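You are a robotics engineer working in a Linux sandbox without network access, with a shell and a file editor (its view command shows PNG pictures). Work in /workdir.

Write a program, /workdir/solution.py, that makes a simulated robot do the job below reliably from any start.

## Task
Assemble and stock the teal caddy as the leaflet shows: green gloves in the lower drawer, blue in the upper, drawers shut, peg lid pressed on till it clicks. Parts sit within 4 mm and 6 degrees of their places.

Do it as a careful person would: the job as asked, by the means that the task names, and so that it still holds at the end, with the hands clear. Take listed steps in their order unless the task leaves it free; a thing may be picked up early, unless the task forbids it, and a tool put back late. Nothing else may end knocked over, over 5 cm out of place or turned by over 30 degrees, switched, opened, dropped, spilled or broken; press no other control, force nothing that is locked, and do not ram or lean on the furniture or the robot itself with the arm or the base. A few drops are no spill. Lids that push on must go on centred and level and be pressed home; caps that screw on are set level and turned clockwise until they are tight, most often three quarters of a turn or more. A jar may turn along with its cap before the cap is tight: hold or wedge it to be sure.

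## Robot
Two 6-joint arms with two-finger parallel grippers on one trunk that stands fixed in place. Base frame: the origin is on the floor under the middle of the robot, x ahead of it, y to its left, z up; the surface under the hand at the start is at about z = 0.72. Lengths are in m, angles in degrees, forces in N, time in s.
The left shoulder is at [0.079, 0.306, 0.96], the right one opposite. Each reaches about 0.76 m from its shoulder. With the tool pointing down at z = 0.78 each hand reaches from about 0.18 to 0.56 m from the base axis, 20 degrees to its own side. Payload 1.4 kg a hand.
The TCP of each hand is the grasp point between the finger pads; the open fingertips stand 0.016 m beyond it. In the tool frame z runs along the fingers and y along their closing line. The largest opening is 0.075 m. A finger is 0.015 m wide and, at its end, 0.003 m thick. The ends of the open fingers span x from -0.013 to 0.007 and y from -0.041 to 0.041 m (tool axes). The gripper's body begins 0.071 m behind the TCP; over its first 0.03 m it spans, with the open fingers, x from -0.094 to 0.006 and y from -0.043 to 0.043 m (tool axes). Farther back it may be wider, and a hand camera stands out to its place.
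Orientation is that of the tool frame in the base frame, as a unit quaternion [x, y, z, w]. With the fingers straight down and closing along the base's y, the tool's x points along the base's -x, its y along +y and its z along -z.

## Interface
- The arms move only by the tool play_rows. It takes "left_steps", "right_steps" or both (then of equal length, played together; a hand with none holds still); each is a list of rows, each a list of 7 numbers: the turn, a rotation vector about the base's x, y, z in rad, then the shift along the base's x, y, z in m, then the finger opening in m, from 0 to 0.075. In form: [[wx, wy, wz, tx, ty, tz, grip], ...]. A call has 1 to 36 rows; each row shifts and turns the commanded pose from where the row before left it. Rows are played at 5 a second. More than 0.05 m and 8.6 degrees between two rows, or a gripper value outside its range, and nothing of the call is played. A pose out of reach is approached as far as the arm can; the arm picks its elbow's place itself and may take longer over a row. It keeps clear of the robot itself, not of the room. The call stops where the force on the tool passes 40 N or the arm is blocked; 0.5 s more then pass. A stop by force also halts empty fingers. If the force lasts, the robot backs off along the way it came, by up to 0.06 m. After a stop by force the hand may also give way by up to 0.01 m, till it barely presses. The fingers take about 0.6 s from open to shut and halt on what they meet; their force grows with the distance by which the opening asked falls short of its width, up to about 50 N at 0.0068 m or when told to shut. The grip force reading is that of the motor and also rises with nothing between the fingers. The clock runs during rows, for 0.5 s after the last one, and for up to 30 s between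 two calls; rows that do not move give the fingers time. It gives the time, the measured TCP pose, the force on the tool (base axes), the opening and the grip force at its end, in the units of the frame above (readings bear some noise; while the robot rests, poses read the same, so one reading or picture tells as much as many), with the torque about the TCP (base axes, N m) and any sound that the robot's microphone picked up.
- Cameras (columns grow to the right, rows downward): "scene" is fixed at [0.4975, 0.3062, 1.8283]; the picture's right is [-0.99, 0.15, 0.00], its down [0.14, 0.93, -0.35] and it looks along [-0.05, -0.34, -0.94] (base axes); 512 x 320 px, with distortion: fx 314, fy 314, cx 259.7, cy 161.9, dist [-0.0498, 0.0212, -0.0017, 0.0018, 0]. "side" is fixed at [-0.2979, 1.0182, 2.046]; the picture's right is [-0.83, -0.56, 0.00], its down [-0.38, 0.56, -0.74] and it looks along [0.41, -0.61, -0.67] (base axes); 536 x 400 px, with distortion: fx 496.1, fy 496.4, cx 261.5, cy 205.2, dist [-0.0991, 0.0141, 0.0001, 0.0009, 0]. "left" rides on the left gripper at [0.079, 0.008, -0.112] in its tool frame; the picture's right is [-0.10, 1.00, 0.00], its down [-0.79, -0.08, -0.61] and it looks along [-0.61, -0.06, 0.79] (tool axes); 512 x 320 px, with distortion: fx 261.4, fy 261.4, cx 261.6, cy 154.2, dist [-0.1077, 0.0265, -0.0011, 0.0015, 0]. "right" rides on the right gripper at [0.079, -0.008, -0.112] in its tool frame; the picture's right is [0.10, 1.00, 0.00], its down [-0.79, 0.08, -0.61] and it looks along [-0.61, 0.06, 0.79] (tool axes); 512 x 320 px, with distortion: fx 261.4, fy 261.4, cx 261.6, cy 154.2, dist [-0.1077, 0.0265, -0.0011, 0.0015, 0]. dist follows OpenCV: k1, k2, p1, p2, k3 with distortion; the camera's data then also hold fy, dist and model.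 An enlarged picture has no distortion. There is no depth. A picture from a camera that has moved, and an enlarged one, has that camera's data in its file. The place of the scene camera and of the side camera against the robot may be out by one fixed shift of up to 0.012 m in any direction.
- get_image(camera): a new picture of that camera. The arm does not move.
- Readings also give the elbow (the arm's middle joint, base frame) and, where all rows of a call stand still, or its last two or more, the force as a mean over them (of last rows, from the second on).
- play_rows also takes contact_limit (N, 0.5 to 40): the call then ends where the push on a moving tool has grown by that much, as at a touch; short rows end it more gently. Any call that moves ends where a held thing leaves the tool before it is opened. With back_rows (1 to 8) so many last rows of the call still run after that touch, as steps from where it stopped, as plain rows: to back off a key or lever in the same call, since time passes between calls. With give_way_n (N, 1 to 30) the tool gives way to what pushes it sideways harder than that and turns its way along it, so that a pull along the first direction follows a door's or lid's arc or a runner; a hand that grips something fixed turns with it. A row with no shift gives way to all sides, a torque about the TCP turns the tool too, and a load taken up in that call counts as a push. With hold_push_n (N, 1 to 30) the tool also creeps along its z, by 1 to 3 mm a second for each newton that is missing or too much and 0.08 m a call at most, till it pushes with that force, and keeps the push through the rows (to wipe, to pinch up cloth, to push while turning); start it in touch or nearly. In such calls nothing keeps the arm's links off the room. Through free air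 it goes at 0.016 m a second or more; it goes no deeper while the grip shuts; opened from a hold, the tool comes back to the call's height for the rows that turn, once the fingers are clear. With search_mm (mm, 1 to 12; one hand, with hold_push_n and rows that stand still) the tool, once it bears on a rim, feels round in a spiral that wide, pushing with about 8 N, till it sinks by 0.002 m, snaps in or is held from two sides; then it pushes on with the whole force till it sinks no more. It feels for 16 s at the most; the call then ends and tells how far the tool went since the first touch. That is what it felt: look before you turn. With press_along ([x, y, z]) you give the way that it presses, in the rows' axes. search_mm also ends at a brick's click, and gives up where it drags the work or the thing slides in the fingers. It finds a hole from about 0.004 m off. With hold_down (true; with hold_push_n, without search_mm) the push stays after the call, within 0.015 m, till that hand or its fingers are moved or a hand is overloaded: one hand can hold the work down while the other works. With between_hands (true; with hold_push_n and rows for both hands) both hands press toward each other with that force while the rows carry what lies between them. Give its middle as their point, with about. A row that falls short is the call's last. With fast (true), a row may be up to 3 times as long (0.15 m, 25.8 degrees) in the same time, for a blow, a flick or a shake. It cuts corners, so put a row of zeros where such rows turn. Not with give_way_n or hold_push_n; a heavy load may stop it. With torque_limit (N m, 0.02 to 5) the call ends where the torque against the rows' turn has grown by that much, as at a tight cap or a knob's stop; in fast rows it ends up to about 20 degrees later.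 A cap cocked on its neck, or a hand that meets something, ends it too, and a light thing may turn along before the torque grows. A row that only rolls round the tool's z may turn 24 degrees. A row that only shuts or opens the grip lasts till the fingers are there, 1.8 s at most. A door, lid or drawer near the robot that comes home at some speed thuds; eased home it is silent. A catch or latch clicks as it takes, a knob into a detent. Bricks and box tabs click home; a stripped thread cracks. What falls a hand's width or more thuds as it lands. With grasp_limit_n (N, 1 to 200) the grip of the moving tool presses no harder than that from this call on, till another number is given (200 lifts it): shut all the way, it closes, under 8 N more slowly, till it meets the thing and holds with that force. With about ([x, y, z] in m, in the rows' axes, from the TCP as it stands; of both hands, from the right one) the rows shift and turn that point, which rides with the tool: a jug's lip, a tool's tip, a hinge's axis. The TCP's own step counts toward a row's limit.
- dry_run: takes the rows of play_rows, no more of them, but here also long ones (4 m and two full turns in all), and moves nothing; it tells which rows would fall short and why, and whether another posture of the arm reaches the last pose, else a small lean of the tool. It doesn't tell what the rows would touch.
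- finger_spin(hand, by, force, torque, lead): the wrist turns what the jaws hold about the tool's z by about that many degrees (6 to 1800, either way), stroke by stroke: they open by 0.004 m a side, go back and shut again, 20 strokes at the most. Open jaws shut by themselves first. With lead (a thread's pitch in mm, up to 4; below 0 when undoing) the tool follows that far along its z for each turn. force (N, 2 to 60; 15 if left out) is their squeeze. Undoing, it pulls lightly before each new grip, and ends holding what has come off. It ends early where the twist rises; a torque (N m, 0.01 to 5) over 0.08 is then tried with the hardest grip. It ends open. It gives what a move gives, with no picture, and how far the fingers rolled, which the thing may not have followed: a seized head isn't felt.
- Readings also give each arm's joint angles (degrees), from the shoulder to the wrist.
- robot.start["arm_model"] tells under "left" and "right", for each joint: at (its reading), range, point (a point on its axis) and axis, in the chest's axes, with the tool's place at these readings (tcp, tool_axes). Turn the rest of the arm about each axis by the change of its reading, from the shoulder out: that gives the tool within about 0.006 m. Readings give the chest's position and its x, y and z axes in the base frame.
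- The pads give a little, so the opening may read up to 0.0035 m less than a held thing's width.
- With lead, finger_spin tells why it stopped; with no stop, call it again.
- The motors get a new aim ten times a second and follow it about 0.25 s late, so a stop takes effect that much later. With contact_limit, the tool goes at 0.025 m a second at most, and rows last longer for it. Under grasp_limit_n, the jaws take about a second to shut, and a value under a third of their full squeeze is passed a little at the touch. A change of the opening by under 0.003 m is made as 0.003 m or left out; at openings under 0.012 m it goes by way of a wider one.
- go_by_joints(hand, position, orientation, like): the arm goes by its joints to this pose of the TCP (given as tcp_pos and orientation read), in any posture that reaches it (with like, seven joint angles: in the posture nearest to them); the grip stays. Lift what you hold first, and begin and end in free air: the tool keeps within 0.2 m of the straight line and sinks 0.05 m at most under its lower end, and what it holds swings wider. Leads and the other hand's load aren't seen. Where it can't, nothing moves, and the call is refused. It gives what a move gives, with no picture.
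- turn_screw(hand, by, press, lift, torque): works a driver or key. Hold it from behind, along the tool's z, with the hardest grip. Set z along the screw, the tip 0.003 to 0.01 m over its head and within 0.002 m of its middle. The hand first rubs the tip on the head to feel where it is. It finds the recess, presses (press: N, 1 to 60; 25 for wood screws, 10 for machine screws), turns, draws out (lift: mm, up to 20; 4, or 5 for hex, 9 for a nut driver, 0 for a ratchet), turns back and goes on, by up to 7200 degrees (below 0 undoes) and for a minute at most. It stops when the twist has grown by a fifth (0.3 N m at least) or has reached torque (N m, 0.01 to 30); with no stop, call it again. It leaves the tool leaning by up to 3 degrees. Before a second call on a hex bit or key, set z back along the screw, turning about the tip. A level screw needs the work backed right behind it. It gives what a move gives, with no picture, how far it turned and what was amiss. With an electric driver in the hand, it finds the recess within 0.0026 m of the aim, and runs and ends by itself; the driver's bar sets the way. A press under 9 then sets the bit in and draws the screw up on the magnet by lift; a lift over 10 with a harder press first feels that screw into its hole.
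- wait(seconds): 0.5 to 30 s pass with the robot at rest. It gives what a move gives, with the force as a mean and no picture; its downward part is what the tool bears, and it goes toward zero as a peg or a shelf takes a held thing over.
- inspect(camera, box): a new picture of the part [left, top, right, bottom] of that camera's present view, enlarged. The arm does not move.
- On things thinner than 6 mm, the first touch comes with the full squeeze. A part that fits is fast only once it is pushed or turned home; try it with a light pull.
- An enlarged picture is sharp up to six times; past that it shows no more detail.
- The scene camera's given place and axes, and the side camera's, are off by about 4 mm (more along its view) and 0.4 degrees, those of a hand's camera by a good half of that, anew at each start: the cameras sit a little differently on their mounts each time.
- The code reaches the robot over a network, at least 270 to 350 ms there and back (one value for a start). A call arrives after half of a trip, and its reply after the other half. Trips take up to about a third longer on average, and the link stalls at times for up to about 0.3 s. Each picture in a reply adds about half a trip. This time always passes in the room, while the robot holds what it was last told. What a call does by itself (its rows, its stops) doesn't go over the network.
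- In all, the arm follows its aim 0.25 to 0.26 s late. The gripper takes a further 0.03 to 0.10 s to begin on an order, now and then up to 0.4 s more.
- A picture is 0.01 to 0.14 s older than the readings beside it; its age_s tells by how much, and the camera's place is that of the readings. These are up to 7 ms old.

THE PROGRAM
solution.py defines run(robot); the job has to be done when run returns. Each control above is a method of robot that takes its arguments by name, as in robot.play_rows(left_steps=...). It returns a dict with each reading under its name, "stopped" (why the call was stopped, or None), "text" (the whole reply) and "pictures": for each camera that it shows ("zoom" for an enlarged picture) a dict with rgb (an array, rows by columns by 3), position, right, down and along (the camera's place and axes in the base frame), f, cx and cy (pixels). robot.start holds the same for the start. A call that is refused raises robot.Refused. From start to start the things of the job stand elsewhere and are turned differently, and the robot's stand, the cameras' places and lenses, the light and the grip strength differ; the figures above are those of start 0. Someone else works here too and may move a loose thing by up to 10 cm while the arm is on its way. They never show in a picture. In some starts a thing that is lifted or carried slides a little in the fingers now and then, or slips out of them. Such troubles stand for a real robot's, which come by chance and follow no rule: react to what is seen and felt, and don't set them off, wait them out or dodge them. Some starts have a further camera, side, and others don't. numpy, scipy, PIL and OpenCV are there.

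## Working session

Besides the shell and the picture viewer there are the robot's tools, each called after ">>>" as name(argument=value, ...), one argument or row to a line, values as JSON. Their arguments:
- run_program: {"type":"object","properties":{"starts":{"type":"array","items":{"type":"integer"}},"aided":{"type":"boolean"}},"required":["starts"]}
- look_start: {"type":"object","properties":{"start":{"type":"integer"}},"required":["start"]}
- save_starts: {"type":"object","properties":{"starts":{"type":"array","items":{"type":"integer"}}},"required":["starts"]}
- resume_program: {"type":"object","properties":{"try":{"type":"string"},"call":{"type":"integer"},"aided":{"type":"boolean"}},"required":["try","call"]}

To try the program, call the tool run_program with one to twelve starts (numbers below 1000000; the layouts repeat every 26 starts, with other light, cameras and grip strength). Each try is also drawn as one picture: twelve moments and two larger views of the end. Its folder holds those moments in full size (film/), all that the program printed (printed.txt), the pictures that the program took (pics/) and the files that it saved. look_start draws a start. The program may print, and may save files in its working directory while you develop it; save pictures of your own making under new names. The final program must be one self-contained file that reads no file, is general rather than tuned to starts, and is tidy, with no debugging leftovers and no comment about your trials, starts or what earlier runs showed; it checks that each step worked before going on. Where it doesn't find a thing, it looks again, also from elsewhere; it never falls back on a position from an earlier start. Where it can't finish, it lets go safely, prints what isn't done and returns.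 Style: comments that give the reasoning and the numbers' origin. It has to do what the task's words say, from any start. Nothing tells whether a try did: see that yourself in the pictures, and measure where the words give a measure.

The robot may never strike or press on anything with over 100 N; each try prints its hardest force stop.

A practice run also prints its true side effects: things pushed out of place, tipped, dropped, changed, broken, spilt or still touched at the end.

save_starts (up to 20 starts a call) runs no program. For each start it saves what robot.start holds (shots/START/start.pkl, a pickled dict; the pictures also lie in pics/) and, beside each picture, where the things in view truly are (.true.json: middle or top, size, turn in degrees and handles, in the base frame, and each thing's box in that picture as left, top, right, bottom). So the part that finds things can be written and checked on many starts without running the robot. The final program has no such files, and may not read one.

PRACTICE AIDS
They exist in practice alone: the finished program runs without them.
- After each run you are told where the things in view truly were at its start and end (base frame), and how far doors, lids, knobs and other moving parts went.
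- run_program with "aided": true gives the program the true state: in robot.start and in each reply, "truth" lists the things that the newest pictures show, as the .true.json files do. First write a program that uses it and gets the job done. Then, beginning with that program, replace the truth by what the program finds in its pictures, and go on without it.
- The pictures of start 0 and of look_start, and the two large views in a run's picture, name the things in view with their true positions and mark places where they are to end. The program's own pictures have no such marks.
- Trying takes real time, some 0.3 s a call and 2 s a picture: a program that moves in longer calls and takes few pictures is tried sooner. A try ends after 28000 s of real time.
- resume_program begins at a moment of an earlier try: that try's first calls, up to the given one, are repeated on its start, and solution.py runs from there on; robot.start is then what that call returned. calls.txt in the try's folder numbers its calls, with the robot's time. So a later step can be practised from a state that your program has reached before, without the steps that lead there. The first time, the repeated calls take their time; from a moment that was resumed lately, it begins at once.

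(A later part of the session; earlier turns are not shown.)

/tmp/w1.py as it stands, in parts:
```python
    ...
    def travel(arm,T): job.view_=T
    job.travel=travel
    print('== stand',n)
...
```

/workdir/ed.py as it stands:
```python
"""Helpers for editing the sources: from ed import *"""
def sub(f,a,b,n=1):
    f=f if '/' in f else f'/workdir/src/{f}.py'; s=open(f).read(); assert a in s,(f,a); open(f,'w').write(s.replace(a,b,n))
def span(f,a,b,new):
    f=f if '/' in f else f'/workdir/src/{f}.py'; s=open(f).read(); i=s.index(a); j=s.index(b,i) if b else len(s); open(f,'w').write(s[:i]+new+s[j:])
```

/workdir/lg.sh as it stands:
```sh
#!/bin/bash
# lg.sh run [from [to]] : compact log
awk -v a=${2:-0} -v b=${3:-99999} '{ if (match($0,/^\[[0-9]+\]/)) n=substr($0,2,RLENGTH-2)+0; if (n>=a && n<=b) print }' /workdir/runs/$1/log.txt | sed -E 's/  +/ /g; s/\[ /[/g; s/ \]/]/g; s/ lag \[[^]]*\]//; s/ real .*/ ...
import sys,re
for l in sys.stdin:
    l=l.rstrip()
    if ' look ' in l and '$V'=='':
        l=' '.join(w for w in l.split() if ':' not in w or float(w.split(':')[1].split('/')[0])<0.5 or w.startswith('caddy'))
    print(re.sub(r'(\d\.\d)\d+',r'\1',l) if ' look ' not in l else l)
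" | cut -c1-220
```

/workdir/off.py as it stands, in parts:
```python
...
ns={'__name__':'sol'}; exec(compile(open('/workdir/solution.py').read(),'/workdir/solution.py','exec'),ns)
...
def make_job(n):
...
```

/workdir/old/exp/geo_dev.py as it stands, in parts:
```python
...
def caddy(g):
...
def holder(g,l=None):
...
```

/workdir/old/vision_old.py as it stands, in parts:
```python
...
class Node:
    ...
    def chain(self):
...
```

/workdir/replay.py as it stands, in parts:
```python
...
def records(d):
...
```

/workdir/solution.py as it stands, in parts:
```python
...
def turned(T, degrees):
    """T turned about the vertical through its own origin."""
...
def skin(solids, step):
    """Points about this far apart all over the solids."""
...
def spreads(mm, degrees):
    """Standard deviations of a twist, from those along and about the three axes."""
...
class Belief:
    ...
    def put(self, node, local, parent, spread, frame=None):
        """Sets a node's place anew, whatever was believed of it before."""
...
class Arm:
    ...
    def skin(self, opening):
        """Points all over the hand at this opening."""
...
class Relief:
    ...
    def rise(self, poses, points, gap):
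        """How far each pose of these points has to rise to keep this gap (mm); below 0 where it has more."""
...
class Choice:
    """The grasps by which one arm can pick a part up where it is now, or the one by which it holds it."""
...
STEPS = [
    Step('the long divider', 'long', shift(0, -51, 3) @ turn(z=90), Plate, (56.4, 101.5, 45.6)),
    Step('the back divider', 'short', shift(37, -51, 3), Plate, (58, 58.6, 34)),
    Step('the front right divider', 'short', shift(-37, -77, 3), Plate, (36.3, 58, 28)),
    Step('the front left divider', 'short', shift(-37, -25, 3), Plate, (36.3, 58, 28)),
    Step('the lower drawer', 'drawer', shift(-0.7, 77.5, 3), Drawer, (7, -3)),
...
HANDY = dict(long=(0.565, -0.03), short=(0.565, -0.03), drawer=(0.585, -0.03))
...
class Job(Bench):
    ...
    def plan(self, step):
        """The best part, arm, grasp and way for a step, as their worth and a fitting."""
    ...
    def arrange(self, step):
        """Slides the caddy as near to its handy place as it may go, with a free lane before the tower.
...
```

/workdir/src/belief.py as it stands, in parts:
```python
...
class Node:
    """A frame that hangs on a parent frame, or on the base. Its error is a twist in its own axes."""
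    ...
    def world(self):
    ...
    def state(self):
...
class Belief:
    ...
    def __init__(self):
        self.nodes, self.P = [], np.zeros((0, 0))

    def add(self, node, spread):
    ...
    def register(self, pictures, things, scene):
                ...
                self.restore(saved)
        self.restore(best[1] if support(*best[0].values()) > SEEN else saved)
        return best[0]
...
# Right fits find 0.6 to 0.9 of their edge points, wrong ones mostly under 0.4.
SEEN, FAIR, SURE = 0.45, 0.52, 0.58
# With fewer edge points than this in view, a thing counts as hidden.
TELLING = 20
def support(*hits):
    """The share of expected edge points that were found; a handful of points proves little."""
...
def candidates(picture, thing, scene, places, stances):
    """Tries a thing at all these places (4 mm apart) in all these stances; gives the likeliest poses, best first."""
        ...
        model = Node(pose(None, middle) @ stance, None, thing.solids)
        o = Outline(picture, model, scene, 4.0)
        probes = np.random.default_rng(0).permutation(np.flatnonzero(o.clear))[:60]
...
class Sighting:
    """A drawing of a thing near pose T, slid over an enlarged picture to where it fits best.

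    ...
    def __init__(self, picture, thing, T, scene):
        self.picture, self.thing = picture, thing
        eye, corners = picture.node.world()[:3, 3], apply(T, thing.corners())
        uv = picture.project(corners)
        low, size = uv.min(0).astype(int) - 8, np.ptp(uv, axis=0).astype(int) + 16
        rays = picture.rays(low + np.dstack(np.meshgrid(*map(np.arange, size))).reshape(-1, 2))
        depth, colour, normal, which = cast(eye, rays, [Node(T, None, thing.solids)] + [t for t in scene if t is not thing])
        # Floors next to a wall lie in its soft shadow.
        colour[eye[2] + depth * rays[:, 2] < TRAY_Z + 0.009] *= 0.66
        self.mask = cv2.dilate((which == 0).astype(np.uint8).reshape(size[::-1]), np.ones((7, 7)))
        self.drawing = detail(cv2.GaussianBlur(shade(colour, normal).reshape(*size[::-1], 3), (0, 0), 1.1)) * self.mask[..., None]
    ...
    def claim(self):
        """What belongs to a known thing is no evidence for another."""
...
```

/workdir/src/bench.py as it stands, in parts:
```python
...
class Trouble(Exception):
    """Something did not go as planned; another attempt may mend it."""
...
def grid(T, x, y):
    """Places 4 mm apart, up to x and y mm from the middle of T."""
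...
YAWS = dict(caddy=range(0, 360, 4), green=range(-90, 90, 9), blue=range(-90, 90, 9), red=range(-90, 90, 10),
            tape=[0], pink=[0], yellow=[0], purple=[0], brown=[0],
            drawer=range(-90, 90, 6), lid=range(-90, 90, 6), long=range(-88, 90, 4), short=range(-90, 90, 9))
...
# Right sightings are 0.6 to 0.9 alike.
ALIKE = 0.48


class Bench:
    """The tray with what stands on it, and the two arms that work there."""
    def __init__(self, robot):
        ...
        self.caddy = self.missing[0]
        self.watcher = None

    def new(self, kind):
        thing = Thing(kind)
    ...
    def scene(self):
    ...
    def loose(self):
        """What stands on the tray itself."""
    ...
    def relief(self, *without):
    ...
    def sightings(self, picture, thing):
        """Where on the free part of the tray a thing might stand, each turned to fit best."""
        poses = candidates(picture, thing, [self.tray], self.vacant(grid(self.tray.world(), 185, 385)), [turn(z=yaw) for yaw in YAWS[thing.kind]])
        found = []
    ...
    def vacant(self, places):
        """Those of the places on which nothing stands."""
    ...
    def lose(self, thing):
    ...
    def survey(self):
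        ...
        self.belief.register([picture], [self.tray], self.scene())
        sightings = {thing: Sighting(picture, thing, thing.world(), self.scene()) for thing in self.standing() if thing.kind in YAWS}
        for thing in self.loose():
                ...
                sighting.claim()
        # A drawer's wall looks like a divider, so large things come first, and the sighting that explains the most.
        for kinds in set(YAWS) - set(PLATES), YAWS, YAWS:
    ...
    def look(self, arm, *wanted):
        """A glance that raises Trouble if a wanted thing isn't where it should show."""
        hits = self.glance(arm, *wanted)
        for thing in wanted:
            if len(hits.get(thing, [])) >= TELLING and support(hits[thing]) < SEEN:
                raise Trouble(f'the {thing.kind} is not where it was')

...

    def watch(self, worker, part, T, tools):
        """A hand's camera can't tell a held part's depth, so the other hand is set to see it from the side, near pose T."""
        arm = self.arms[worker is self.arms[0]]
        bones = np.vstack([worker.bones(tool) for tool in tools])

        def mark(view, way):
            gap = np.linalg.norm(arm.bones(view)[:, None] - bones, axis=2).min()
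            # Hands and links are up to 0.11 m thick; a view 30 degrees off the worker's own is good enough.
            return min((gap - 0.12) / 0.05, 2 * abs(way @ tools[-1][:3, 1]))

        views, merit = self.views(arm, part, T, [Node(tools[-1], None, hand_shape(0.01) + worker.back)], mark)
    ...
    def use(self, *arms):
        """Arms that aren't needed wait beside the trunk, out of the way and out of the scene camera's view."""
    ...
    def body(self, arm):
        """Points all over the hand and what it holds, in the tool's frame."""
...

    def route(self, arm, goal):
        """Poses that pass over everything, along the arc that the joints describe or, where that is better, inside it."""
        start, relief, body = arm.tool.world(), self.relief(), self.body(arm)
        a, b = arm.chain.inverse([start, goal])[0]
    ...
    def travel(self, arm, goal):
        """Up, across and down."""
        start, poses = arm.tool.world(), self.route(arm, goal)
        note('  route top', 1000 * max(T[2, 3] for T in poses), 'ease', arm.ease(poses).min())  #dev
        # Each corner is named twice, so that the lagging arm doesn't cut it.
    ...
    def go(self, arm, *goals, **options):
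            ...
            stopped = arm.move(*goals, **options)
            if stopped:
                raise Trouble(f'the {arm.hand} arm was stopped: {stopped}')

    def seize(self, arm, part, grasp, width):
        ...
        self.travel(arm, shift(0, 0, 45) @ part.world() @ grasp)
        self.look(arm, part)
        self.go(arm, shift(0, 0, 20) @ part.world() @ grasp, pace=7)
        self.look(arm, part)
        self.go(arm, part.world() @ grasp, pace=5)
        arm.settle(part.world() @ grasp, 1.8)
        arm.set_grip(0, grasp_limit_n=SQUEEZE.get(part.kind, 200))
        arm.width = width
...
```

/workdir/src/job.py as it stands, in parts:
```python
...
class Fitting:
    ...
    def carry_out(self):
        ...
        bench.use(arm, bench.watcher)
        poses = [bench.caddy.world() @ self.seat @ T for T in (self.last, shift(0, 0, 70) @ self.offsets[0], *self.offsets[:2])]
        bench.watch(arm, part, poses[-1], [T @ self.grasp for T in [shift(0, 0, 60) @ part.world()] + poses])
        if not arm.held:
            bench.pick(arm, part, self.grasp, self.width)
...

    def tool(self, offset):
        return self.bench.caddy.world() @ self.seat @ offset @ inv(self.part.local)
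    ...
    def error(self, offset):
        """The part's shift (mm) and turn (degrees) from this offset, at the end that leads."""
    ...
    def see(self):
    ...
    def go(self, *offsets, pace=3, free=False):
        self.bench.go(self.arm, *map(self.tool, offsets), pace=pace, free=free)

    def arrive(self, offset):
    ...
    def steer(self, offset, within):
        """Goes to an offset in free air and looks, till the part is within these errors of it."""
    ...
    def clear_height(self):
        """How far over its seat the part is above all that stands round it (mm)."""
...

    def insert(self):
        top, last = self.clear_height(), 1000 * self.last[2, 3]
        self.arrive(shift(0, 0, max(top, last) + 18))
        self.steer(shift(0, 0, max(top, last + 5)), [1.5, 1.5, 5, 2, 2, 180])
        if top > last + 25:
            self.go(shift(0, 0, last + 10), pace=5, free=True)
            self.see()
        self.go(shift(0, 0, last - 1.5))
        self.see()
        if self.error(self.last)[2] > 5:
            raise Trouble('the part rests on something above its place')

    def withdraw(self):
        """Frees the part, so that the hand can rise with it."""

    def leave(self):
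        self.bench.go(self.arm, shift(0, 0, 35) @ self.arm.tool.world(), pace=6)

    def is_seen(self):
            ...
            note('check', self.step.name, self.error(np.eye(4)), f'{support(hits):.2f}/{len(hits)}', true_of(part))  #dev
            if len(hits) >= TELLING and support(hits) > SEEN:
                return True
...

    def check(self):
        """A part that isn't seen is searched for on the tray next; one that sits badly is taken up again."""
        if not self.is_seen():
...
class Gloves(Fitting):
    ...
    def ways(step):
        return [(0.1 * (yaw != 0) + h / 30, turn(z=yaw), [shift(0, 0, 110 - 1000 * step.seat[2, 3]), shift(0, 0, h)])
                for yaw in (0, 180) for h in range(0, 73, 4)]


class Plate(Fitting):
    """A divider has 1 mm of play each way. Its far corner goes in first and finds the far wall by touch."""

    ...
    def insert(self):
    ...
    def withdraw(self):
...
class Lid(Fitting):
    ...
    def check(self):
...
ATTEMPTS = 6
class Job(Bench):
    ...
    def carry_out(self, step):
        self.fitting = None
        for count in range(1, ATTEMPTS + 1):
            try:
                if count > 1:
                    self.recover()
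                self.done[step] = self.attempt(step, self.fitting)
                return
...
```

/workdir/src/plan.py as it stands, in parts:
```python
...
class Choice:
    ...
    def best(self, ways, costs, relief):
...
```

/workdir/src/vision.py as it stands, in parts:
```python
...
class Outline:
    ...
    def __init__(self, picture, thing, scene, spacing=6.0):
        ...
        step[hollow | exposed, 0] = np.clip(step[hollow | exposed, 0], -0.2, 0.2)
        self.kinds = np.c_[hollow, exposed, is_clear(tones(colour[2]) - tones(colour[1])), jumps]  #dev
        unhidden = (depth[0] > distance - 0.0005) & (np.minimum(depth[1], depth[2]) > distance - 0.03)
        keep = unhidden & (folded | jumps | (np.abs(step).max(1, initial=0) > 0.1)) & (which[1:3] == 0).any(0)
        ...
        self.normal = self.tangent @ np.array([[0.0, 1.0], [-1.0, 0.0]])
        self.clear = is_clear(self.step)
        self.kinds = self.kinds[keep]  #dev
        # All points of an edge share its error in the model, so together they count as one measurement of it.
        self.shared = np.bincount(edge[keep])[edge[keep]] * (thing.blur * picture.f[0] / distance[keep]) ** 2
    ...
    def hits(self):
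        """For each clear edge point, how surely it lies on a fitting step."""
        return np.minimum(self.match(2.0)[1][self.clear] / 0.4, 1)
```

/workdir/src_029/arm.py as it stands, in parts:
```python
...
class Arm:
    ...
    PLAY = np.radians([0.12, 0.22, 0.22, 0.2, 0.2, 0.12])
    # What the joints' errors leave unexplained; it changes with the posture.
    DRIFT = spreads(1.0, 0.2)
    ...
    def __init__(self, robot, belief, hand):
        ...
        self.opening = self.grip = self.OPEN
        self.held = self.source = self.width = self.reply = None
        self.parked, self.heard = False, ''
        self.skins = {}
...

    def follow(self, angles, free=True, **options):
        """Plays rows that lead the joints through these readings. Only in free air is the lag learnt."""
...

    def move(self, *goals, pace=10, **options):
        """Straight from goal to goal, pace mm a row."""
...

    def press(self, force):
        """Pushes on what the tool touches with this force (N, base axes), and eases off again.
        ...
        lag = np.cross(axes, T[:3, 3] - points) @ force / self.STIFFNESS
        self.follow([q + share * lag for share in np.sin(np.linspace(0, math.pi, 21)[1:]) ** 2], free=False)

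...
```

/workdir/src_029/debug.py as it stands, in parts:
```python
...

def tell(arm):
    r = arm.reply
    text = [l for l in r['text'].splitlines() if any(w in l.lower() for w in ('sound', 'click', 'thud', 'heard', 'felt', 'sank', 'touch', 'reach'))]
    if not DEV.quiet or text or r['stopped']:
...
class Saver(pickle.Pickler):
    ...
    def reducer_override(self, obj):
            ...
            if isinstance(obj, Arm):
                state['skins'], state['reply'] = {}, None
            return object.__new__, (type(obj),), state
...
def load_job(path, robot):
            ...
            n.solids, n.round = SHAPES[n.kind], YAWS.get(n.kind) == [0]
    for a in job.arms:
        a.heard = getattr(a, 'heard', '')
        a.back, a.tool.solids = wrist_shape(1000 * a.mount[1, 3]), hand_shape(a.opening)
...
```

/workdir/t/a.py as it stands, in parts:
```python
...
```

```bash
cd /workdir && ./lg.sh 030_start132 | awk '/plan the green/{p=1} p' | head -40; cat > /tmp/c1.py <<'E'
import sys; sys.path.insert(0,'/workdir')
from off import *
from replay import records
R=records('/workdir/runs/030_start132')
for n,name,kw,r in R:
    if r.get('stopped'):
        print(n,r['text']); break
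E
python3 /tmp/c1.py
```

```text
[267] plan the green gloves right -1.1 turn 0.0 last 56.0 at [-45. 0. 22.] azimuth 0 tilt 50
[267] route top 960.0 ease 1.0
[268] l tcp [199.6 449.6 963.5] F [0.7, 0.4, 0.2] op 16.1
[268] route top 960.0 ease 0.9
[269] r tcp [199.0 -451.9 961.2] F [-0.2, 0.0, 0.0] op 13.0
[269] route top 1000.0 ease 0.7
[270] l tcp [525.7 86.5 984.5] F [-0.7, -0.2, 0.0] op 16.1
[271] look left hand:0.38/72 caddy:0.83/263
[271] watch 0.6 0.6 [526.4 87.2 984.5]
[271] route top 963.5 ease 0.5
[272] r tcp [540.7 -76.9 874.3] F [-1.6, -0.6, -0.3] op 72.8 right hand out of reach, approached as far as the arm can: row 29 (row 29: the arm would meet the other arm; short by 0.0 m and 1.0 degrees)
[272] TROUBLE the right arm was stopped: row 29 (row 29: the arm would meet the other arm; short by 0.0 m and 1.0 degrees)
[272] checkpoint trouble
[273] l tcp [526.2 85.7 984.6] F [1.0, -0.5, 0.3] op 22.9
[274] r tcp [540.7 -76.9 874.3] F [-0.8, -0.2, 0.2] op 72.8
[274] route top 998.6 ease 0.7
[275] l tcp [199.9 448.9 960.4] F [-0.1, 0.5, 1.0] op 22.9
[275] route top 962.3 ease 1.0
[276] r tcp [206.0 -448.8 959.4] F [0.9, 0.3, -0.3] op 72.8
[282] plan the green gloves right -1.1 turn 0.0 last 56.0 at [-45. 0. 22.] azimuth 0 tilt 50
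[282] route top 998.7 ease 0.7
[283] l tcp [529.0 91.1 976.9] F [-0.8, 1.1, -0.2] op 22.9
[284] look left caddy:0.84/267 brown:0.49/30 short:0.49/9
[284] watch 0.5 0.6 [529.9 92.1 976.5]
[284] route top 961.6 ease 0.5
[285] r tcp [543.2 -74.4 873.3] F [-2.8, -1.8, -0.1] op 72.8 right hand out of reach, approached as far as the arm can: row 28 (row 28: the arm would meet the other arm; short by 0.0 m and 0.0 degrees)
[285] TROUBLE the right arm was stopped: row 28 (row 28: the arm would meet the other arm; short by 0.0 m and 0.0 degrees)
[285] checkpoint trouble
[286] l tcp [529.3 90.7 976.9] F [-0.2, 0.4, 0.6] op 30.1
[287] r tcp [543.4 -74.3 873.6] F [-1.1, -0.9, -1.0] op 72.8
[287] route top 995.1 ease 0.7
[288] l tcp [198.2 449.9 964.3] F [0.8, 0.3, 0.1] op 30.1
[288] route top 963.0 ease 1.0
[289] r tcp [199.9 -447.5 960.1] F [0.8, -1.1, -0.8] op 72.8
[295] plan the green gloves right -1.1 turn 0.0 last 56.0 at [-45. 0. 22.] azimuth 0 tilt 50
[295] route top 1000.6 ease 0.7
[296] l tcp [529.5 86.7 979.9] F [-2.3, 1.0, -1.4] op 30.1
[297] look left caddy:0.84/266 brown:0.49/30
[297] watch 0.5 0.6 [530.0 87.4 979.8]
[297] route top 963.1 ease 0.5
```

```bash
cd /workdir && ls runs/030_start136 | grep -v -E '^(o[0-9]|ck)' ; tail -5 runs/030_start136/calls.txt; ./lg.sh 030_start137 | awk '/plan the green/{p=1} p' | head -40; ./lg.sh 030_start136 | grep -E 'lost|left |found' | grep -v look | tail -20
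```

```text
calls.txt
film
film.png
log.txt
looks.pkl
pics
printed.txt
replies.pkl
solution.py
571 1261.3 s inspect
572 1278.0 s play_rows
573 1280.5 s play_rows
574 1281.9 s play_rows
575 1290.2 s play_rows
[217] plan the green gloves left -0.8 turn 0.0 last 60.0 at [-35. 0. 22.] azimuth 0 tilt 40
[217] route top 960.0 ease 1.0
[218] l tcp [198.1 445.4 960.5] F [-0.2, -1.5, -0.7] op 16.1
[218] route top 1020.2 ease 1.0
[219] r tcp [440.1 -107.9 1022.0] F [-0.4, -0.4, 0.0] op 13.0
[220] look right hand:0.39/60 caddy:0.86/200
[220] watch 0.6 0.6 [441.4 -108.9 1021.8]
[220] route top 960.5 ease 1.0
[221] l tcp [452.6 327.2 789.4] F [-0.9, 0.5, 0.8] op 73.2
[222] reconsider green 0.0 0.3
[222] look left caddy:0.75/65 green:0.05/98
[222] TROUBLE the green is not where it was
[222] checkpoint trouble
[223] l tcp [453.1 328.4 790.0] F [-0.1, 0.0, 1.7] op 73.2
[224] r tcp [440.7 -108.1 1022.6] F [0.0, -1.2, 0.5] op 20.1
[224] route top 960.0 ease 1.0
[225] l tcp [197.4 446.0 961.9] F [-1.6, -1.0, -1.2] op 73.2
[225] route top 1022.6 ease 1.0
[226] r tcp [198.4 -448.1 959.1] F [0.7, -0.1, 1.2] op 20.1
[232] lost green 0.1 24.0
[232] found green 0.7 [547.2 298.1] -4.2
[232] TROUBLE the part is not seen, or neither arm can bring it to its place
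[232] checkpoint trouble
[238] TROUBLE the part is not seen, or neither arm can bring it to its place
[238] checkpoint trouble
[244] TROUBLE the part is not seen, or neither arm can bring it to its place
[244] checkpoint trouble
[250] TROUBLE the part is not seen, or neither arm can bring it to its place
[250] checkpoint trouble
[256] TROUBLE the part is not seen, or neither arm can bring it to its place
[256] checkpoint trouble
[256] TROUBLE the green gloves could not be fitted
[256] checkpoint end
[183] plan the front left divider right 1.2 turn 0.0 last 0.0 at [-15. 0. 42.] azimuth 0 tilt 30
[209] check the front left divider [0.3 0.4 0.9 -0.1 -0. -0.0] 0.8/60 off [-4 -4 0] tilt 0
[209] plan the lower drawer left 1.2 turn 0.0 last 0.0 at [-94. 0. 29.] azimuth 0 tilt 45
[247] plan the green gloves left -1.1 turn 0.0 last 56.0 at [-45. 0. 22.] azimuth 0 tilt 50
[272] plan the upper drawer left 1.2 turn 0.0 last 0.0 at [-96. 0. 26.] azimuth 0 tilt 45
[284] plan the upper drawer left 1.2 turn 0.0 last 0.0 at [-96. 0. 26.] azimuth 0 tilt 40
[551] lost caddy 0.1 12.7
[551] lost pink 0.1 21.0
[551] left pink 0.2 3.6
[551] left pink 0.2 3.6
[551] left pink 0.2 3.6
[556] left pink 0.2 3.6
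[556] left pink 0.2 3.6
[556] left pink 0.2 3.6
[566] left pink 0.2 3.7
[566] left pink 0.2 3.7
[566] left pink 0.2 3.7
[571] left pink 0.2 3.7
[571] left pink 0.2 3.7
[571] left pink 0.2 3.7
```

```bash
cd /workdir && cp -r src src_030 && cat > /tmp/e1.py <<'E'
import sys; sys.path.insert(0,'/workdir')
from ed import *
# ---- arm
span('arm',"    def follow(self","    def move(self",'''    def follow(self, angles, learn=LAG):
        """Plays rows that lead the joints through these readings, and learns up to so much of the lag that is left."""
        rows = []
        for q in np.clip(angles, *(self.chain.range + (0.015, -0.015)).T):
            self.way = np.clip(self.way + 2 * (q - self.aim) / self.PLAY, -1, 1)
            self.aim = q
            goal = self.chain.forward(q + self.bias + self.PLAY * self.way)
            for T in line(self.command, goal, 34):
                rows.append([*rotvec(T[:3, :3] @ self.command[:3, :3].T), *(T[:3, 3] - self.command[:3, 3]), self.grip])
                self.command = T
        for first in range(0, len(rows), 36):
            amiss = self.play(rows[first:first + 36])
            if amiss:
                return amiss
        if learn:
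            if self.adrift:
                self.command, self.adrift = self.chain.forward(self.joints.q + self.PLAY * self.way), False
            else:
                self.bias = np.clip(self.bias + 0.8 * np.clip(self.aim - self.joints.q, -0.02, 0.02), -learn, learn)
            self.aim = self.joints.q
        return None

    def take(self, reply):
        """Takes in a reply's readings, and gives the pose among them."""
        reading = pose(Rotation.from_quat(reply[self.hand + '_orientation']).as_matrix(), reply[self.hand + '_tcp_pos'])
        self.note(reading)
        self.heard += reply.get('heard') or ''
        self.opening = reply[self.hand + '_opening']
        self.tool.solids = hand_shape(self.opening)
        tell(self, reply)  #dev
        return reading

    def play(self, rows, **options):
        """Tells why the rows were stopped or fell short, if they did."""
        try:
            reply = self.robot.play_rows(**{self.hand + '_steps': np.array(rows, float).tolist()}, **options)
            amiss = reply['stopped'] or next((reply[key] for key in reply if 'out of reach' in key), None)
            self.take(reply)
        except self.robot.Refused as refusal:
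            amiss = str(refusal)
        if amiss:
            # The robot goes on from a pose that it measured under load. Only the next move in free air shows which.
            self.command, self.adrift = self.take(self.robot.wait(seconds=1)), True
            self.aim, self.way, self.bias = self.joints.q, np.zeros(6), np.zeros(6)
        return amiss

''')
span('arm',"    def move(self","    def press(self",'''    def move(self, *goals, pace=10, learn=LAG):
        """Straight from goal to goal, pace mm a row."""
        poses, self.parked = [self.tool.world()], False
        for goal in goals:
            poses += line(poses[-1], goal, pace)
        return self.follow(self.solve(poses[1:])[0], learn)

    def settle(self, goal, within, tries=3, learn=LAG):
        """Moves till the tool is within so many mm of the goal, as far as friction lets it."""
        for _ in range(tries):
            mm, degrees = apart(self.tool.world(), goal)
            if max(mm, 2 * degrees) < within or self.move(goal, pace=4, learn=learn):
                break

    def haul(self, goal):
        """Moves a load that drags. The lag that it causes is learnt, and forgotten at the end to leave no strain."""
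        bias = self.bias
        self.settle(goal, 2.0, 4, 4 * self.LAG)
        self.bias = bias
        self.follow([self.joints.q], 0)

''')
sub('arm',"** 2], free=False)","** 2], 0)")
sub('arm',"""    # What the joints' errors leave""","""    # In free air a joint rests up to this far from its command; more than that means that the hand touches something.
    LAG = math.radians(1.5)
    # What the joints' errors leave""")
sub('arm',"self.held = self.source = self.width = self.reply = None\n        self.parked, self.heard = False, ''","self.held = self.source = self.width = None\n        self.parked, self.adrift, self.heard = False, False, ''")
sub('debug',"def tell(arm):\n    r = arm.reply\n","def tell(arm, r):\n")
sub('debug',"state['skins'], state['reply'] = {}, None","state['skins'] = {}")
sub('debug',"a.heard = getattr(a, 'heard', '')","a.adrift = getattr(a, 'adrift', False)")
sub('debug',"    for a in job.arms:\n","    job.belief.bar = BAR\n    job.berth = getattr(job, 'berth', BERTH)\n    for a in job.arms:\n")
# ---- vision
sub('vision',"        self.kinds = np.c_[hollow, exposed, is_clear(tones(colour[2]) - tones(colour[1])), jumps]  #dev\n","""        # Steps between two colours are the surest sign of a thing. Where it stands before its like, every second counts.
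        telling = is_clear(step) & is_clear(tones(colour[2]) - tones(colour[1])) | (jumps | exposed) & (np.arange(len(P)) % 2 == 0)
""")
sub('vision',"        self.clear = is_clear(self.step)\n        self.kinds = self.kinds[keep]  #dev\n","        self.clear, self.telling = is_clear(self.step), telling[keep]\n")
sub('vision','''"""For each clear edge point, how surely it lies on a fitting step."""
        return np.minimum(self.match(2.0)[1][self.clear] / 0.4, 1)''','''"""For each telling edge point, how surely it lies on a fitting step."""
        return np.minimum(self.match(2.0)[1][self.telling] / 0.4, 1)''')
# ---- belief
sub('belief',"        self.nodes, self.P = [], np.zeros((0, 0))\n","        self.nodes, self.P, self.bar = [], np.zeros((0, 0)), BAR\n")
sub('belief',"if support(*best[0].values()) > SEEN else saved","if support(*best[0].values()) > self.bar else saved")
sub('belief',"""SEEN, FAIR, SURE = 0.45, 0.52, 0.58
""","""BAR, SEEN, FAIR, SURE = 0.4, 0.45, 0.52, 0.58
""")
sub('belief',"o = Outline(picture, model, scene, 4.0)","o = Outline(picture, model, [Node(t.local, model, t.solids) if t.parent is thing else t for t in scene], 4.0)")
sub('belief',"""        eye, corners = picture.node.world()[:3, 3], apply(T, thing.corners())
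""","""        models = [Node(T, None, thing.solids)] + [Node(T @ t.local, None, t.solids) for t in scene if t.parent is thing]
        eye, corners = picture.node.world()[:3, 3], apply(T, thing.corners())
""")
sub('belief',"cast(eye, rays, [Node(T, None, thing.solids)] + [t for t in scene if t is not thing])","cast(eye, rays, models + [t for t in scene if thing not in (t, t.parent)])")
sub('belief',"cv2.dilate((which == 0).astype","cv2.dilate(((0 <= which) & (which < len(models))).astype")
sub('belief','"""A drawing of a thing near pose T, slid','"""A drawing of a thing and what is in it near pose T, slid')
# ---- bench
sub('bench',"poses = candidates(picture, thing, [self.tray], self.vacant(grid(self.tray.world(), 185, 385)), [turn(z=yaw) for yaw in YAWS[thing.kind]])",
"""places, stances = self.vacant(grid(self.tray.world(), 185, 385)), [turn(z=yaw) for yaw in YAWS[thing.kind]]
        poses = candidates(picture, thing, [self.tray] + [t for t in self.things if t.parent is thing], places, stances)""")
span('bench',"        sightings = {thing: Sighting(","        # A drawer's wall looks","""        for sighting in [Sighting(picture, thing, thing.world(), self.scene()) for thing in self.loose()]:
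            if sighting.likeness > ALIKE and apart(sighting.pose, sighting.thing.world())[0] < 7:
                sighting.claim()
            else:
                note('lost', sighting.thing.kind, sighting.likeness, apart(sighting.pose, sighting.thing.world())[0])  #dev
                self.lose(sighting.thing)
""")
sub('bench','''        """A glance that raises Trouble if a wanted thing isn't where it should show."""''','''        """A glance that raises Trouble if a wanted thing isn't where it should show. One that is held is also felt."""''')
sub('bench',"support(hits[thing]) < SEEN:\n                raise","support(hits[thing]) < self.belief.bar - 0.15 * (thing is arm.held):\n                raise")
span('bench',"    def watch(self","        def mark(view, way)",'''    def watch(self, worker, part, T, tools):
        """A hand's camera can't tell a held part's depth, so the other hand is set to see it from the side, near pose T.

        It keeps off the worker's way through these poses of its tool.
        """
        arm = self.arms[worker is self.arms[0]]
        way = [T for a, b in zip([worker.tool.world()] + tools, tools[:2]) for T in self.route(worker, a, b)[::4]]
        bones = np.vstack([worker.bones(tool) for tool in way + tools])

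''')
sub('bench',"""            # Hands and links are up to 0.11 m thick; a view 30 degrees off the worker's own is good enough.
            return min((gap - 0.12) / 0.05,""","""            # A view 30 degrees off the worker's own is good enough.
            return min((gap - self.berth) / 0.05,""")
sub('bench',"        self.watcher = None\n\n    def new","        self.watcher, self.berth = None, BERTH\n\n    def new")
sub('bench',"ALIKE = 0.48\n","ALIKE = 0.48\n# The arms' middle lines stay this far apart; hands and links are up to 0.11 m thick.\nBERTH = 0.12\n")
sub('bench',"def route(self, arm, goal):","def route(self, arm, start, goal):")
sub('bench',"start, relief, body = arm.tool.world(), self.relief(), self.body(arm)","relief, body = self.relief(), self.body(arm)")
sub('bench',"""        start, poses = arm.tool.world(), self.route(arm, goal)
""","""        if arm.adrift:
            arm.move(shift(0, 0, 25) @ arm.tool.world(), pace=6)
        start = arm.tool.world()
        poses = self.route(arm, start, goal)
""")
sub('bench',"""            if stopped:
""","""            if stopped:
                self.berth += 0.03 * ('other arm' in stopped)
""")
sub('bench',"""        self.look(arm, part)
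        self.go(arm, shift(0, 0, 20) @ part.world() @ grasp, pace=7)
        self.look(arm, part)
""","""        self.look(arm, part)
        arm.settle(shift(0, 0, 40) @ part.world() @ grasp, 10)
        self.go(arm, shift(0, 0, 22) @ part.world() @ grasp, pace=7)
        self.look(arm, part)
        arm.settle(shift(0, 0, 20) @ part.world() @ grasp, 6)
""")
# ---- job
sub('job',"pace=pace, free=free)","pace=pace, learn=Arm.LAG * free)")
span('job',"    def insert(self):\n        top, last","    def withdraw(self):",'''    def insert(self):
        """The part is first steered above the bin's walls, which are 62 mm high, and looked at again on its way down."""
        clear, last = self.clear_height(), 1000 * self.last[2, 3]
        top = max(clear, last + 5, 67 - 1000 * self.seat[2, 3])
        self.arrive(shift(0, 0, top + 20))
        self.steer(shift(0, 0, top), [1.5, 1.5, 5, 2, 2, 180])
        for height in [h for h in (50, 12) if last + 5 < h < top - 8] + [last - 1.5]:
            self.go(shift(0, 0, height), pace=4, free=height > last)
            self.see()
            if self.error(shift(0, 0, height))[2] > 6.5:
                raise Trouble('the part rests on something above its place')

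''')
sub('job',"""        poses = [bench.caddy.world() @ self.seat @ T for T in (self.last, shift(0, 0, 70) @ self.offsets[0], *self.offsets[:2])]
        bench.watch(arm, part, poses[-1], [T @ self.grasp for T in [shift(0, 0, 60) @ part.world()] + poses])
""","""        self.watch()
""")
sub('job',"    def tool(self, offset):",'''    def watch(self):
        poses = [self.bench.caddy.world() @ self.seat @ T for T in (*self.offsets[:2], self.last)]
        self.bench.watch(self.arm, self.part, poses[1], [T @ self.grasp for T in [self.part.world()] + poses])

    def tool(self, offset):''')
sub('job',"""                for yaw in (0, 180) for h in range(0, 73, 4)]
""","""                for yaw in (0, 180) for h in range(0, 73, 4)]

    def watch(self):
        self.bench.use(self.arm)
""")
span('job',"    def insert(self):\n        self.arrive(shift(0, 0, 28))","    def check(self):\n        \"\"\"The click",'''    def insert(self):
        """Its plug has half a millimetre of play. While that stays on the rim, 4.5 mm high, it is drawn across its place."""
        self.arrive(shift(0, 0, 30))
        for force in 17, 20, 23:
            self.steer(shift(0, 0, 10), [1.2, 1.2, 3, 0.8, 0.8, 0.7])
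            self.go(shift(0, 0, -3), pace=2)
            for _ in range(3):
                self.see()
                x, y, z = self.error(np.eye(4))[:3]
                if z < 3.2 and math.hypot(x, y) < 2:
                    break
                self.go(*[shift(-0.7 * x + a, -0.7 * y + b, 0) for a, b in ((0, 0), (2, 2), (-2, 2), (-2, -2), (2, -2))], shift(0, 0, -3), pace=2)
            self.arm.press(np.array([0, 0, -force]))
            if 'snap' in self.arm.heard:
                return
        raise Trouble('the lid does not click')

''')
sub('job',"""        for count in range(1, ATTEMPTS + 1):
            try:
""","""        for count in range(1, ATTEMPTS + 1):
            # What the scene camera has confirmed may get by with less support: some things show poorly in some light.
            self.belief.bar = BAR - 0.04 * (count - 1)
            try:
""")
sub('job',"support(hits) > SEEN:","support(hits) > bench.belief.bar + 0.05:")
E
python3 /tmp/e1.py && python3 build.py t/a.py && sed -i 's/^        poses = \[job.caddy.*$//; s/^        job.watch(f.arm.*$/        f.watch()/' /tmp/w1.py && sed -i 's/    job.travel=travel/    job.travel=travel\n    for a in job.arms: a.note(a.chain.forward(a.solve([pose(None, (0.2, a.side * 0.45, 0.96)) @ aim(a.side * 45, 10)])[0][0]))/' /tmp/w1.py && time python3 /tmp/w1.py 2 12
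```

```text
== stand 2
 slide [-16. -20.] -18.0
plan the long divider right 0.35 turn 0.00 last 37.60 at [-50.   0.  55.] azimuth 0 tilt 40
      watch 0.93 [ 475.49 -147.91  915.61]
 slide [-32.  16.] 0.0
plan the back divider right 1.22 turn 0.00 last 0.00 at [-5.  0. 42.] azimuth 0 tilt 40
      watch 0.22 [500.92 -69.7  944.54]
plan the front right divider right 1.37 turn 0.00 last 0.00 at [-5.  0. 42.] azimuth 0 tilt 20
      watch 0.5 [508.39 -90.55 908.54]
plan the front left divider right 1.23 turn 0.00 last 0.00 at [-15.   0.  42.] azimuth 0 tilt 20
      watch 0.34 [345.44 -39.95 939.56]
plan the lower drawer left 1.22 turn 0.00 last 0.00 at [-96.   0.  29.] azimuth 0 tilt 45
      watch 0.96 [ 413.61 -241.88  857.34]
plan the green gloves right -1.14 turn 0.00 last 56.00 at [-45.   0.  22.] azimuth 0 tilt 50
plan the upper drawer left 1.22 turn 0.00 last 0.00 at [-96.   0.  29.] azimuth 0 tilt 45
      watch 0.96 [ 413.61 -241.88  907.04]
plan the blue gloves right 0.81 turn 0.00 last 12.00 at [-25.   0.  22.] azimuth 0 tilt 40
plan the peg lid right 0.42 turn 0.00 last 0.00 at [ 0.  0. 33.] azimuth 30 tilt 50
      watch 0.92 [569.86  88.59 954.13]
plan the tape roll right 1.18 turn 0.00 last 0.00 at [ 0.  0. 19.] azimuth 20 tilt 45
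      watch 0.76 [549.46 140.42 982.39]
plan the purple gauze roll right 1.35 turn 0.00 last 0.00 at [ 0.  0. 68.] azimuth -20 tilt 30
      watch 0.55 [433.32 -71.37 984.39]
plan the yellow tub right 1.35 turn 0.00 last 0.00 at [ 0.  0. 74.] azimuth 40 tilt 30
      watch 0.59 [ 467.92 -103.59  904.21]
plan the brown bottle right 1.19 turn 0.00 last 0.00 at [ 0.  0. 74.] azimuth 70 tilt 45
      watch 0.66 [ 422.2  -124.72  879.59]
plan the red carton right 1.14 turn 0.00 last 0.00 at [-3.  0. 74.] azimuth 0 tilt 60
      watch 0.37 [526.38 -80.1  928.82]
plan the pink bottle right 1.29 turn 0.00 last 0.00 at [  0.   0. 106.] azimuth 0 tilt 55
      watch 0.34 [ 383.18  -66.85 1036.44]
== stand 12
plan the long divider right 0.72 turn 0.00 last 0.00 at [-50.   0.  55.] azimuth 0 tilt 40
      watch 0.79 [417.68 -44.01 950.02]
plan the back divider right 1.34 turn 0.00 last 0.00 at [-5.  0. 42.] azimuth 0 tilt 35
      watch 0.3 [497.68  98.99 966.26]
plan the front right divider right 1.39 turn 0.00 last 0.00 at [-5.  0. 42.] azimuth 0 tilt 15
      watch 0.51 [495.56  51.1  925.  ]
plan the front left divider right 1.23 turn 0.00 last 0.00 at [-15.   0.  42.] azimuth 0 tilt 20
      watch 0.33 [324.98  66.95 915.26]
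 slide [ 20. -12.] 0.0
plan the lower drawer left 1.15 turn 0.00 last 0.00 at [-96.   0.  29.] azimuth 0 tilt 25
      watch 0.98 [ 364.65 -119.99  857.23]
plan the green gloves left -0.64 turn 0.00 last 56.00 at [-25.   0.  22.] azimuth 0 tilt 30
plan the upper drawer left 1.16 turn 0.00 last 0.00 at [-96.   0.  29.] azimuth 0 tilt 25
      watch 0.98 [ 364.65 -119.99  906.93]
plan the blue gloves left 0.96 turn 0.00 last 8.00 at [-25.   0.  22.] azimuth 0 tilt 30
plan the peg lid right 1.30 turn 0.00 last 0.00 at [ 0.  0. 33.] azimuth 50 tilt 50
      watch 0.93 [551.44 220.   954.23]
plan the tape roll left 1.21 turn 0.00 last 0.00 at [ 0.  0. 19.] azimuth -30 tilt 40
      watch 0.82 [468.32 -80.67 957.3 ]
plan the purple gauze roll right 1.36 turn 0.00 last 0.00 at [ 0.  0. 68.] azimuth 50 tilt 25
      watch 0.66 [374.72 -40.47 949.24]
plan the yellow tub right 1.36 turn 0.00 last 0.00 at [ 0.  0. 74.] azimuth 40 tilt 25
      watch 0.62 [ 300.09    2.42 1071.9 ]
plan the brown bottle right 1.20 turn 0.00 last 0.00 at [ 0.  0. 74.] azimuth 80 tilt 45
      watch 0.68 [353.52   1.23 949.1 ]
plan the red carton right 1.14 turn 0.00 last 0.00 at [-3.  0. 74.] azimuth 0 tilt 60
      watch 0.46 [517.59  49.08 950.54]
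plan the pink bottle right 1.29 turn 0.00 last 0.00 at [  0.   0. 106.] azimuth 60 tilt 55
      watch 0.52 [ 410.97  -11.34 1027.48]
real	1m49.751s
user	2m2.446s
sys	0m1.032s
```

```bash
cd /workdir && for r in 029_start104 029_start116 030_start136; do grep checkpoint runs/$r/log.txt | tail -1; tail -1 runs/$r/calls.txt; done; cat > /tmp/mc.py <<'E'
"""Monte-Carlo: is there a plan after the step's part has been moved by up to 100 mm?"""
import sys; sys.path.insert(0,'/workdir')
from off import *
ns['note']=lambda *a,out=False: None
rng=np.random.default_rng(int(sys.argv[1])); N=int(sys.argv[2]); out=[]
for n in map(int,sys.argv[3:]):
    job=make_job(n); job.origin=job.caddy.world()[:3,3]
    def slide(place): job.caddy.local=place
    job.slide=slide
    for step in STEPS:
        if step.kind in HANDY: job.arrange(step)
        v,f=job.plan(step); part=f.part; home=part.local; vals=[]
        rel=job.relief(part,part.holder); pts=part.skin(); pts=pts[pts[:,2]<0.02]+(0,0,0.006)
        while len(vals)<N:
            r=rng.uniform(30,100); a=rng.uniform(0,6.283); yaw=rng.uniform(-20,20)
            T=shift(r*math.cos(a),r*math.sin(a),0)@turned(home,yaw)
            if rel.rise([T],pts,4)[0]>0 or (np.abs(T[:2,3]-job.tray.local[:2,3])>(0.19,0.39)).any(): continue
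            part.local=T
            if part.holder: part.holder.local=T
            others=[t for t in job.things if t.kind==step.kind and t is not part and t.parent is None]
            keep=job.unfitted; job.unfitted=lambda: [part]
            w,g=job.plan(step); del job.unfitted
            picks=[len(Choice(arm,part,job.relief()).grasps) for arm in job.arms]
            vals.append((w,g is not None,sum(picks)>0)); out.append((n,step.name,T[:2,3]*1000-home[:2,3]*1000,yaw,w,picks))
        part.local=home
        if part.holder: part.holder.local=home
        vals=np.array(vals); print(n,f'{step.name:25s} base {v:.2f} plan {vals[:,1].mean():.2f} pick {vals[:,2].mean():.2f}',np.sort(vals[:,0]),flush=True)
        job.belief.put(part,f.seat,job.caddy,spreads(1,1)); job.done[step]=types.SimpleNamespace(part=part)
pickle.dump(out,open(f'/tmp/mc{sys.argv[1]}.pkl','wb'))
E
cp solution.py /tmp/sol_mc.py; (nohup nice -n 19 python3 /tmp/mc.py 1 10 0 7 12 2 > /tmp/mc1.txt 2>&1 &); sleep 45; cat /tmp/mc1.txt
```

```text
[435] checkpoint end real 1668 s, cpu 161 s {'play_rows': array([ 235.  , 1209.73, 2221.  ]), 'get_image': array([147.  , 203.47,   0.  ]), 'inspect': array([53.  , 83.17,  0.  ])}
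436 937.9 s play_rows
[412] checkpoint end real 1514 s, cpu 157 s {'play_rows': array([ 216.  , 1079.35, 2087.  ]), 'get_image': array([143.  , 190.27,   0.  ]), 'inspect': array([53.  , 77.59,  0.  ])}
413 864.5 s play_rows
[571] checkpoint end real 2467 s, cpu 313 s {'play_rows': array([ 279.  , 1678.83, 2837.  ]), 'get_image': array([160.  , 251.26,   0.  ]), 'inspect': array([132.  , 219.41,   0.  ])}
575 1290.2 s play_rows
0 the long divider          base 1.27 plan 1.00 pick 1.00 [0.29 0.83 1.27 1.27 1.27 1.29 1.32 1.32 1.32 1.32]
0 the back divider          base 1.34 plan 0.80 pick 0.90 [-9.   -9.    0.26  0.76  0.76  0.84  1.18  1.23  1.34  1.34]
0 the front right divider   base 1.39 plan 0.60 pick 0.70 [-9.   -9.   -9.   -9.    0.77  1.19  1.36  1.39  1.39  1.39]
0 the front left divider    base 1.23 plan 0.80 pick 0.80 [-9.   -9.    0.84  1.19  1.25  1.29  1.29  1.29  1.29  1.29]
0 the lower drawer          base 1.02 plan 0.70 pick 0.70 [-9.   -9.   -9.    0.4   0.78  1.    1.    1.    1.    1.  ]
0 the green gloves          base -0.65 plan 0.70 pick 0.70 [-9.   -9.   -9.   -1.36 -1.23 -0.94 -0.94 -0.86 -0.68 -0.66]
```

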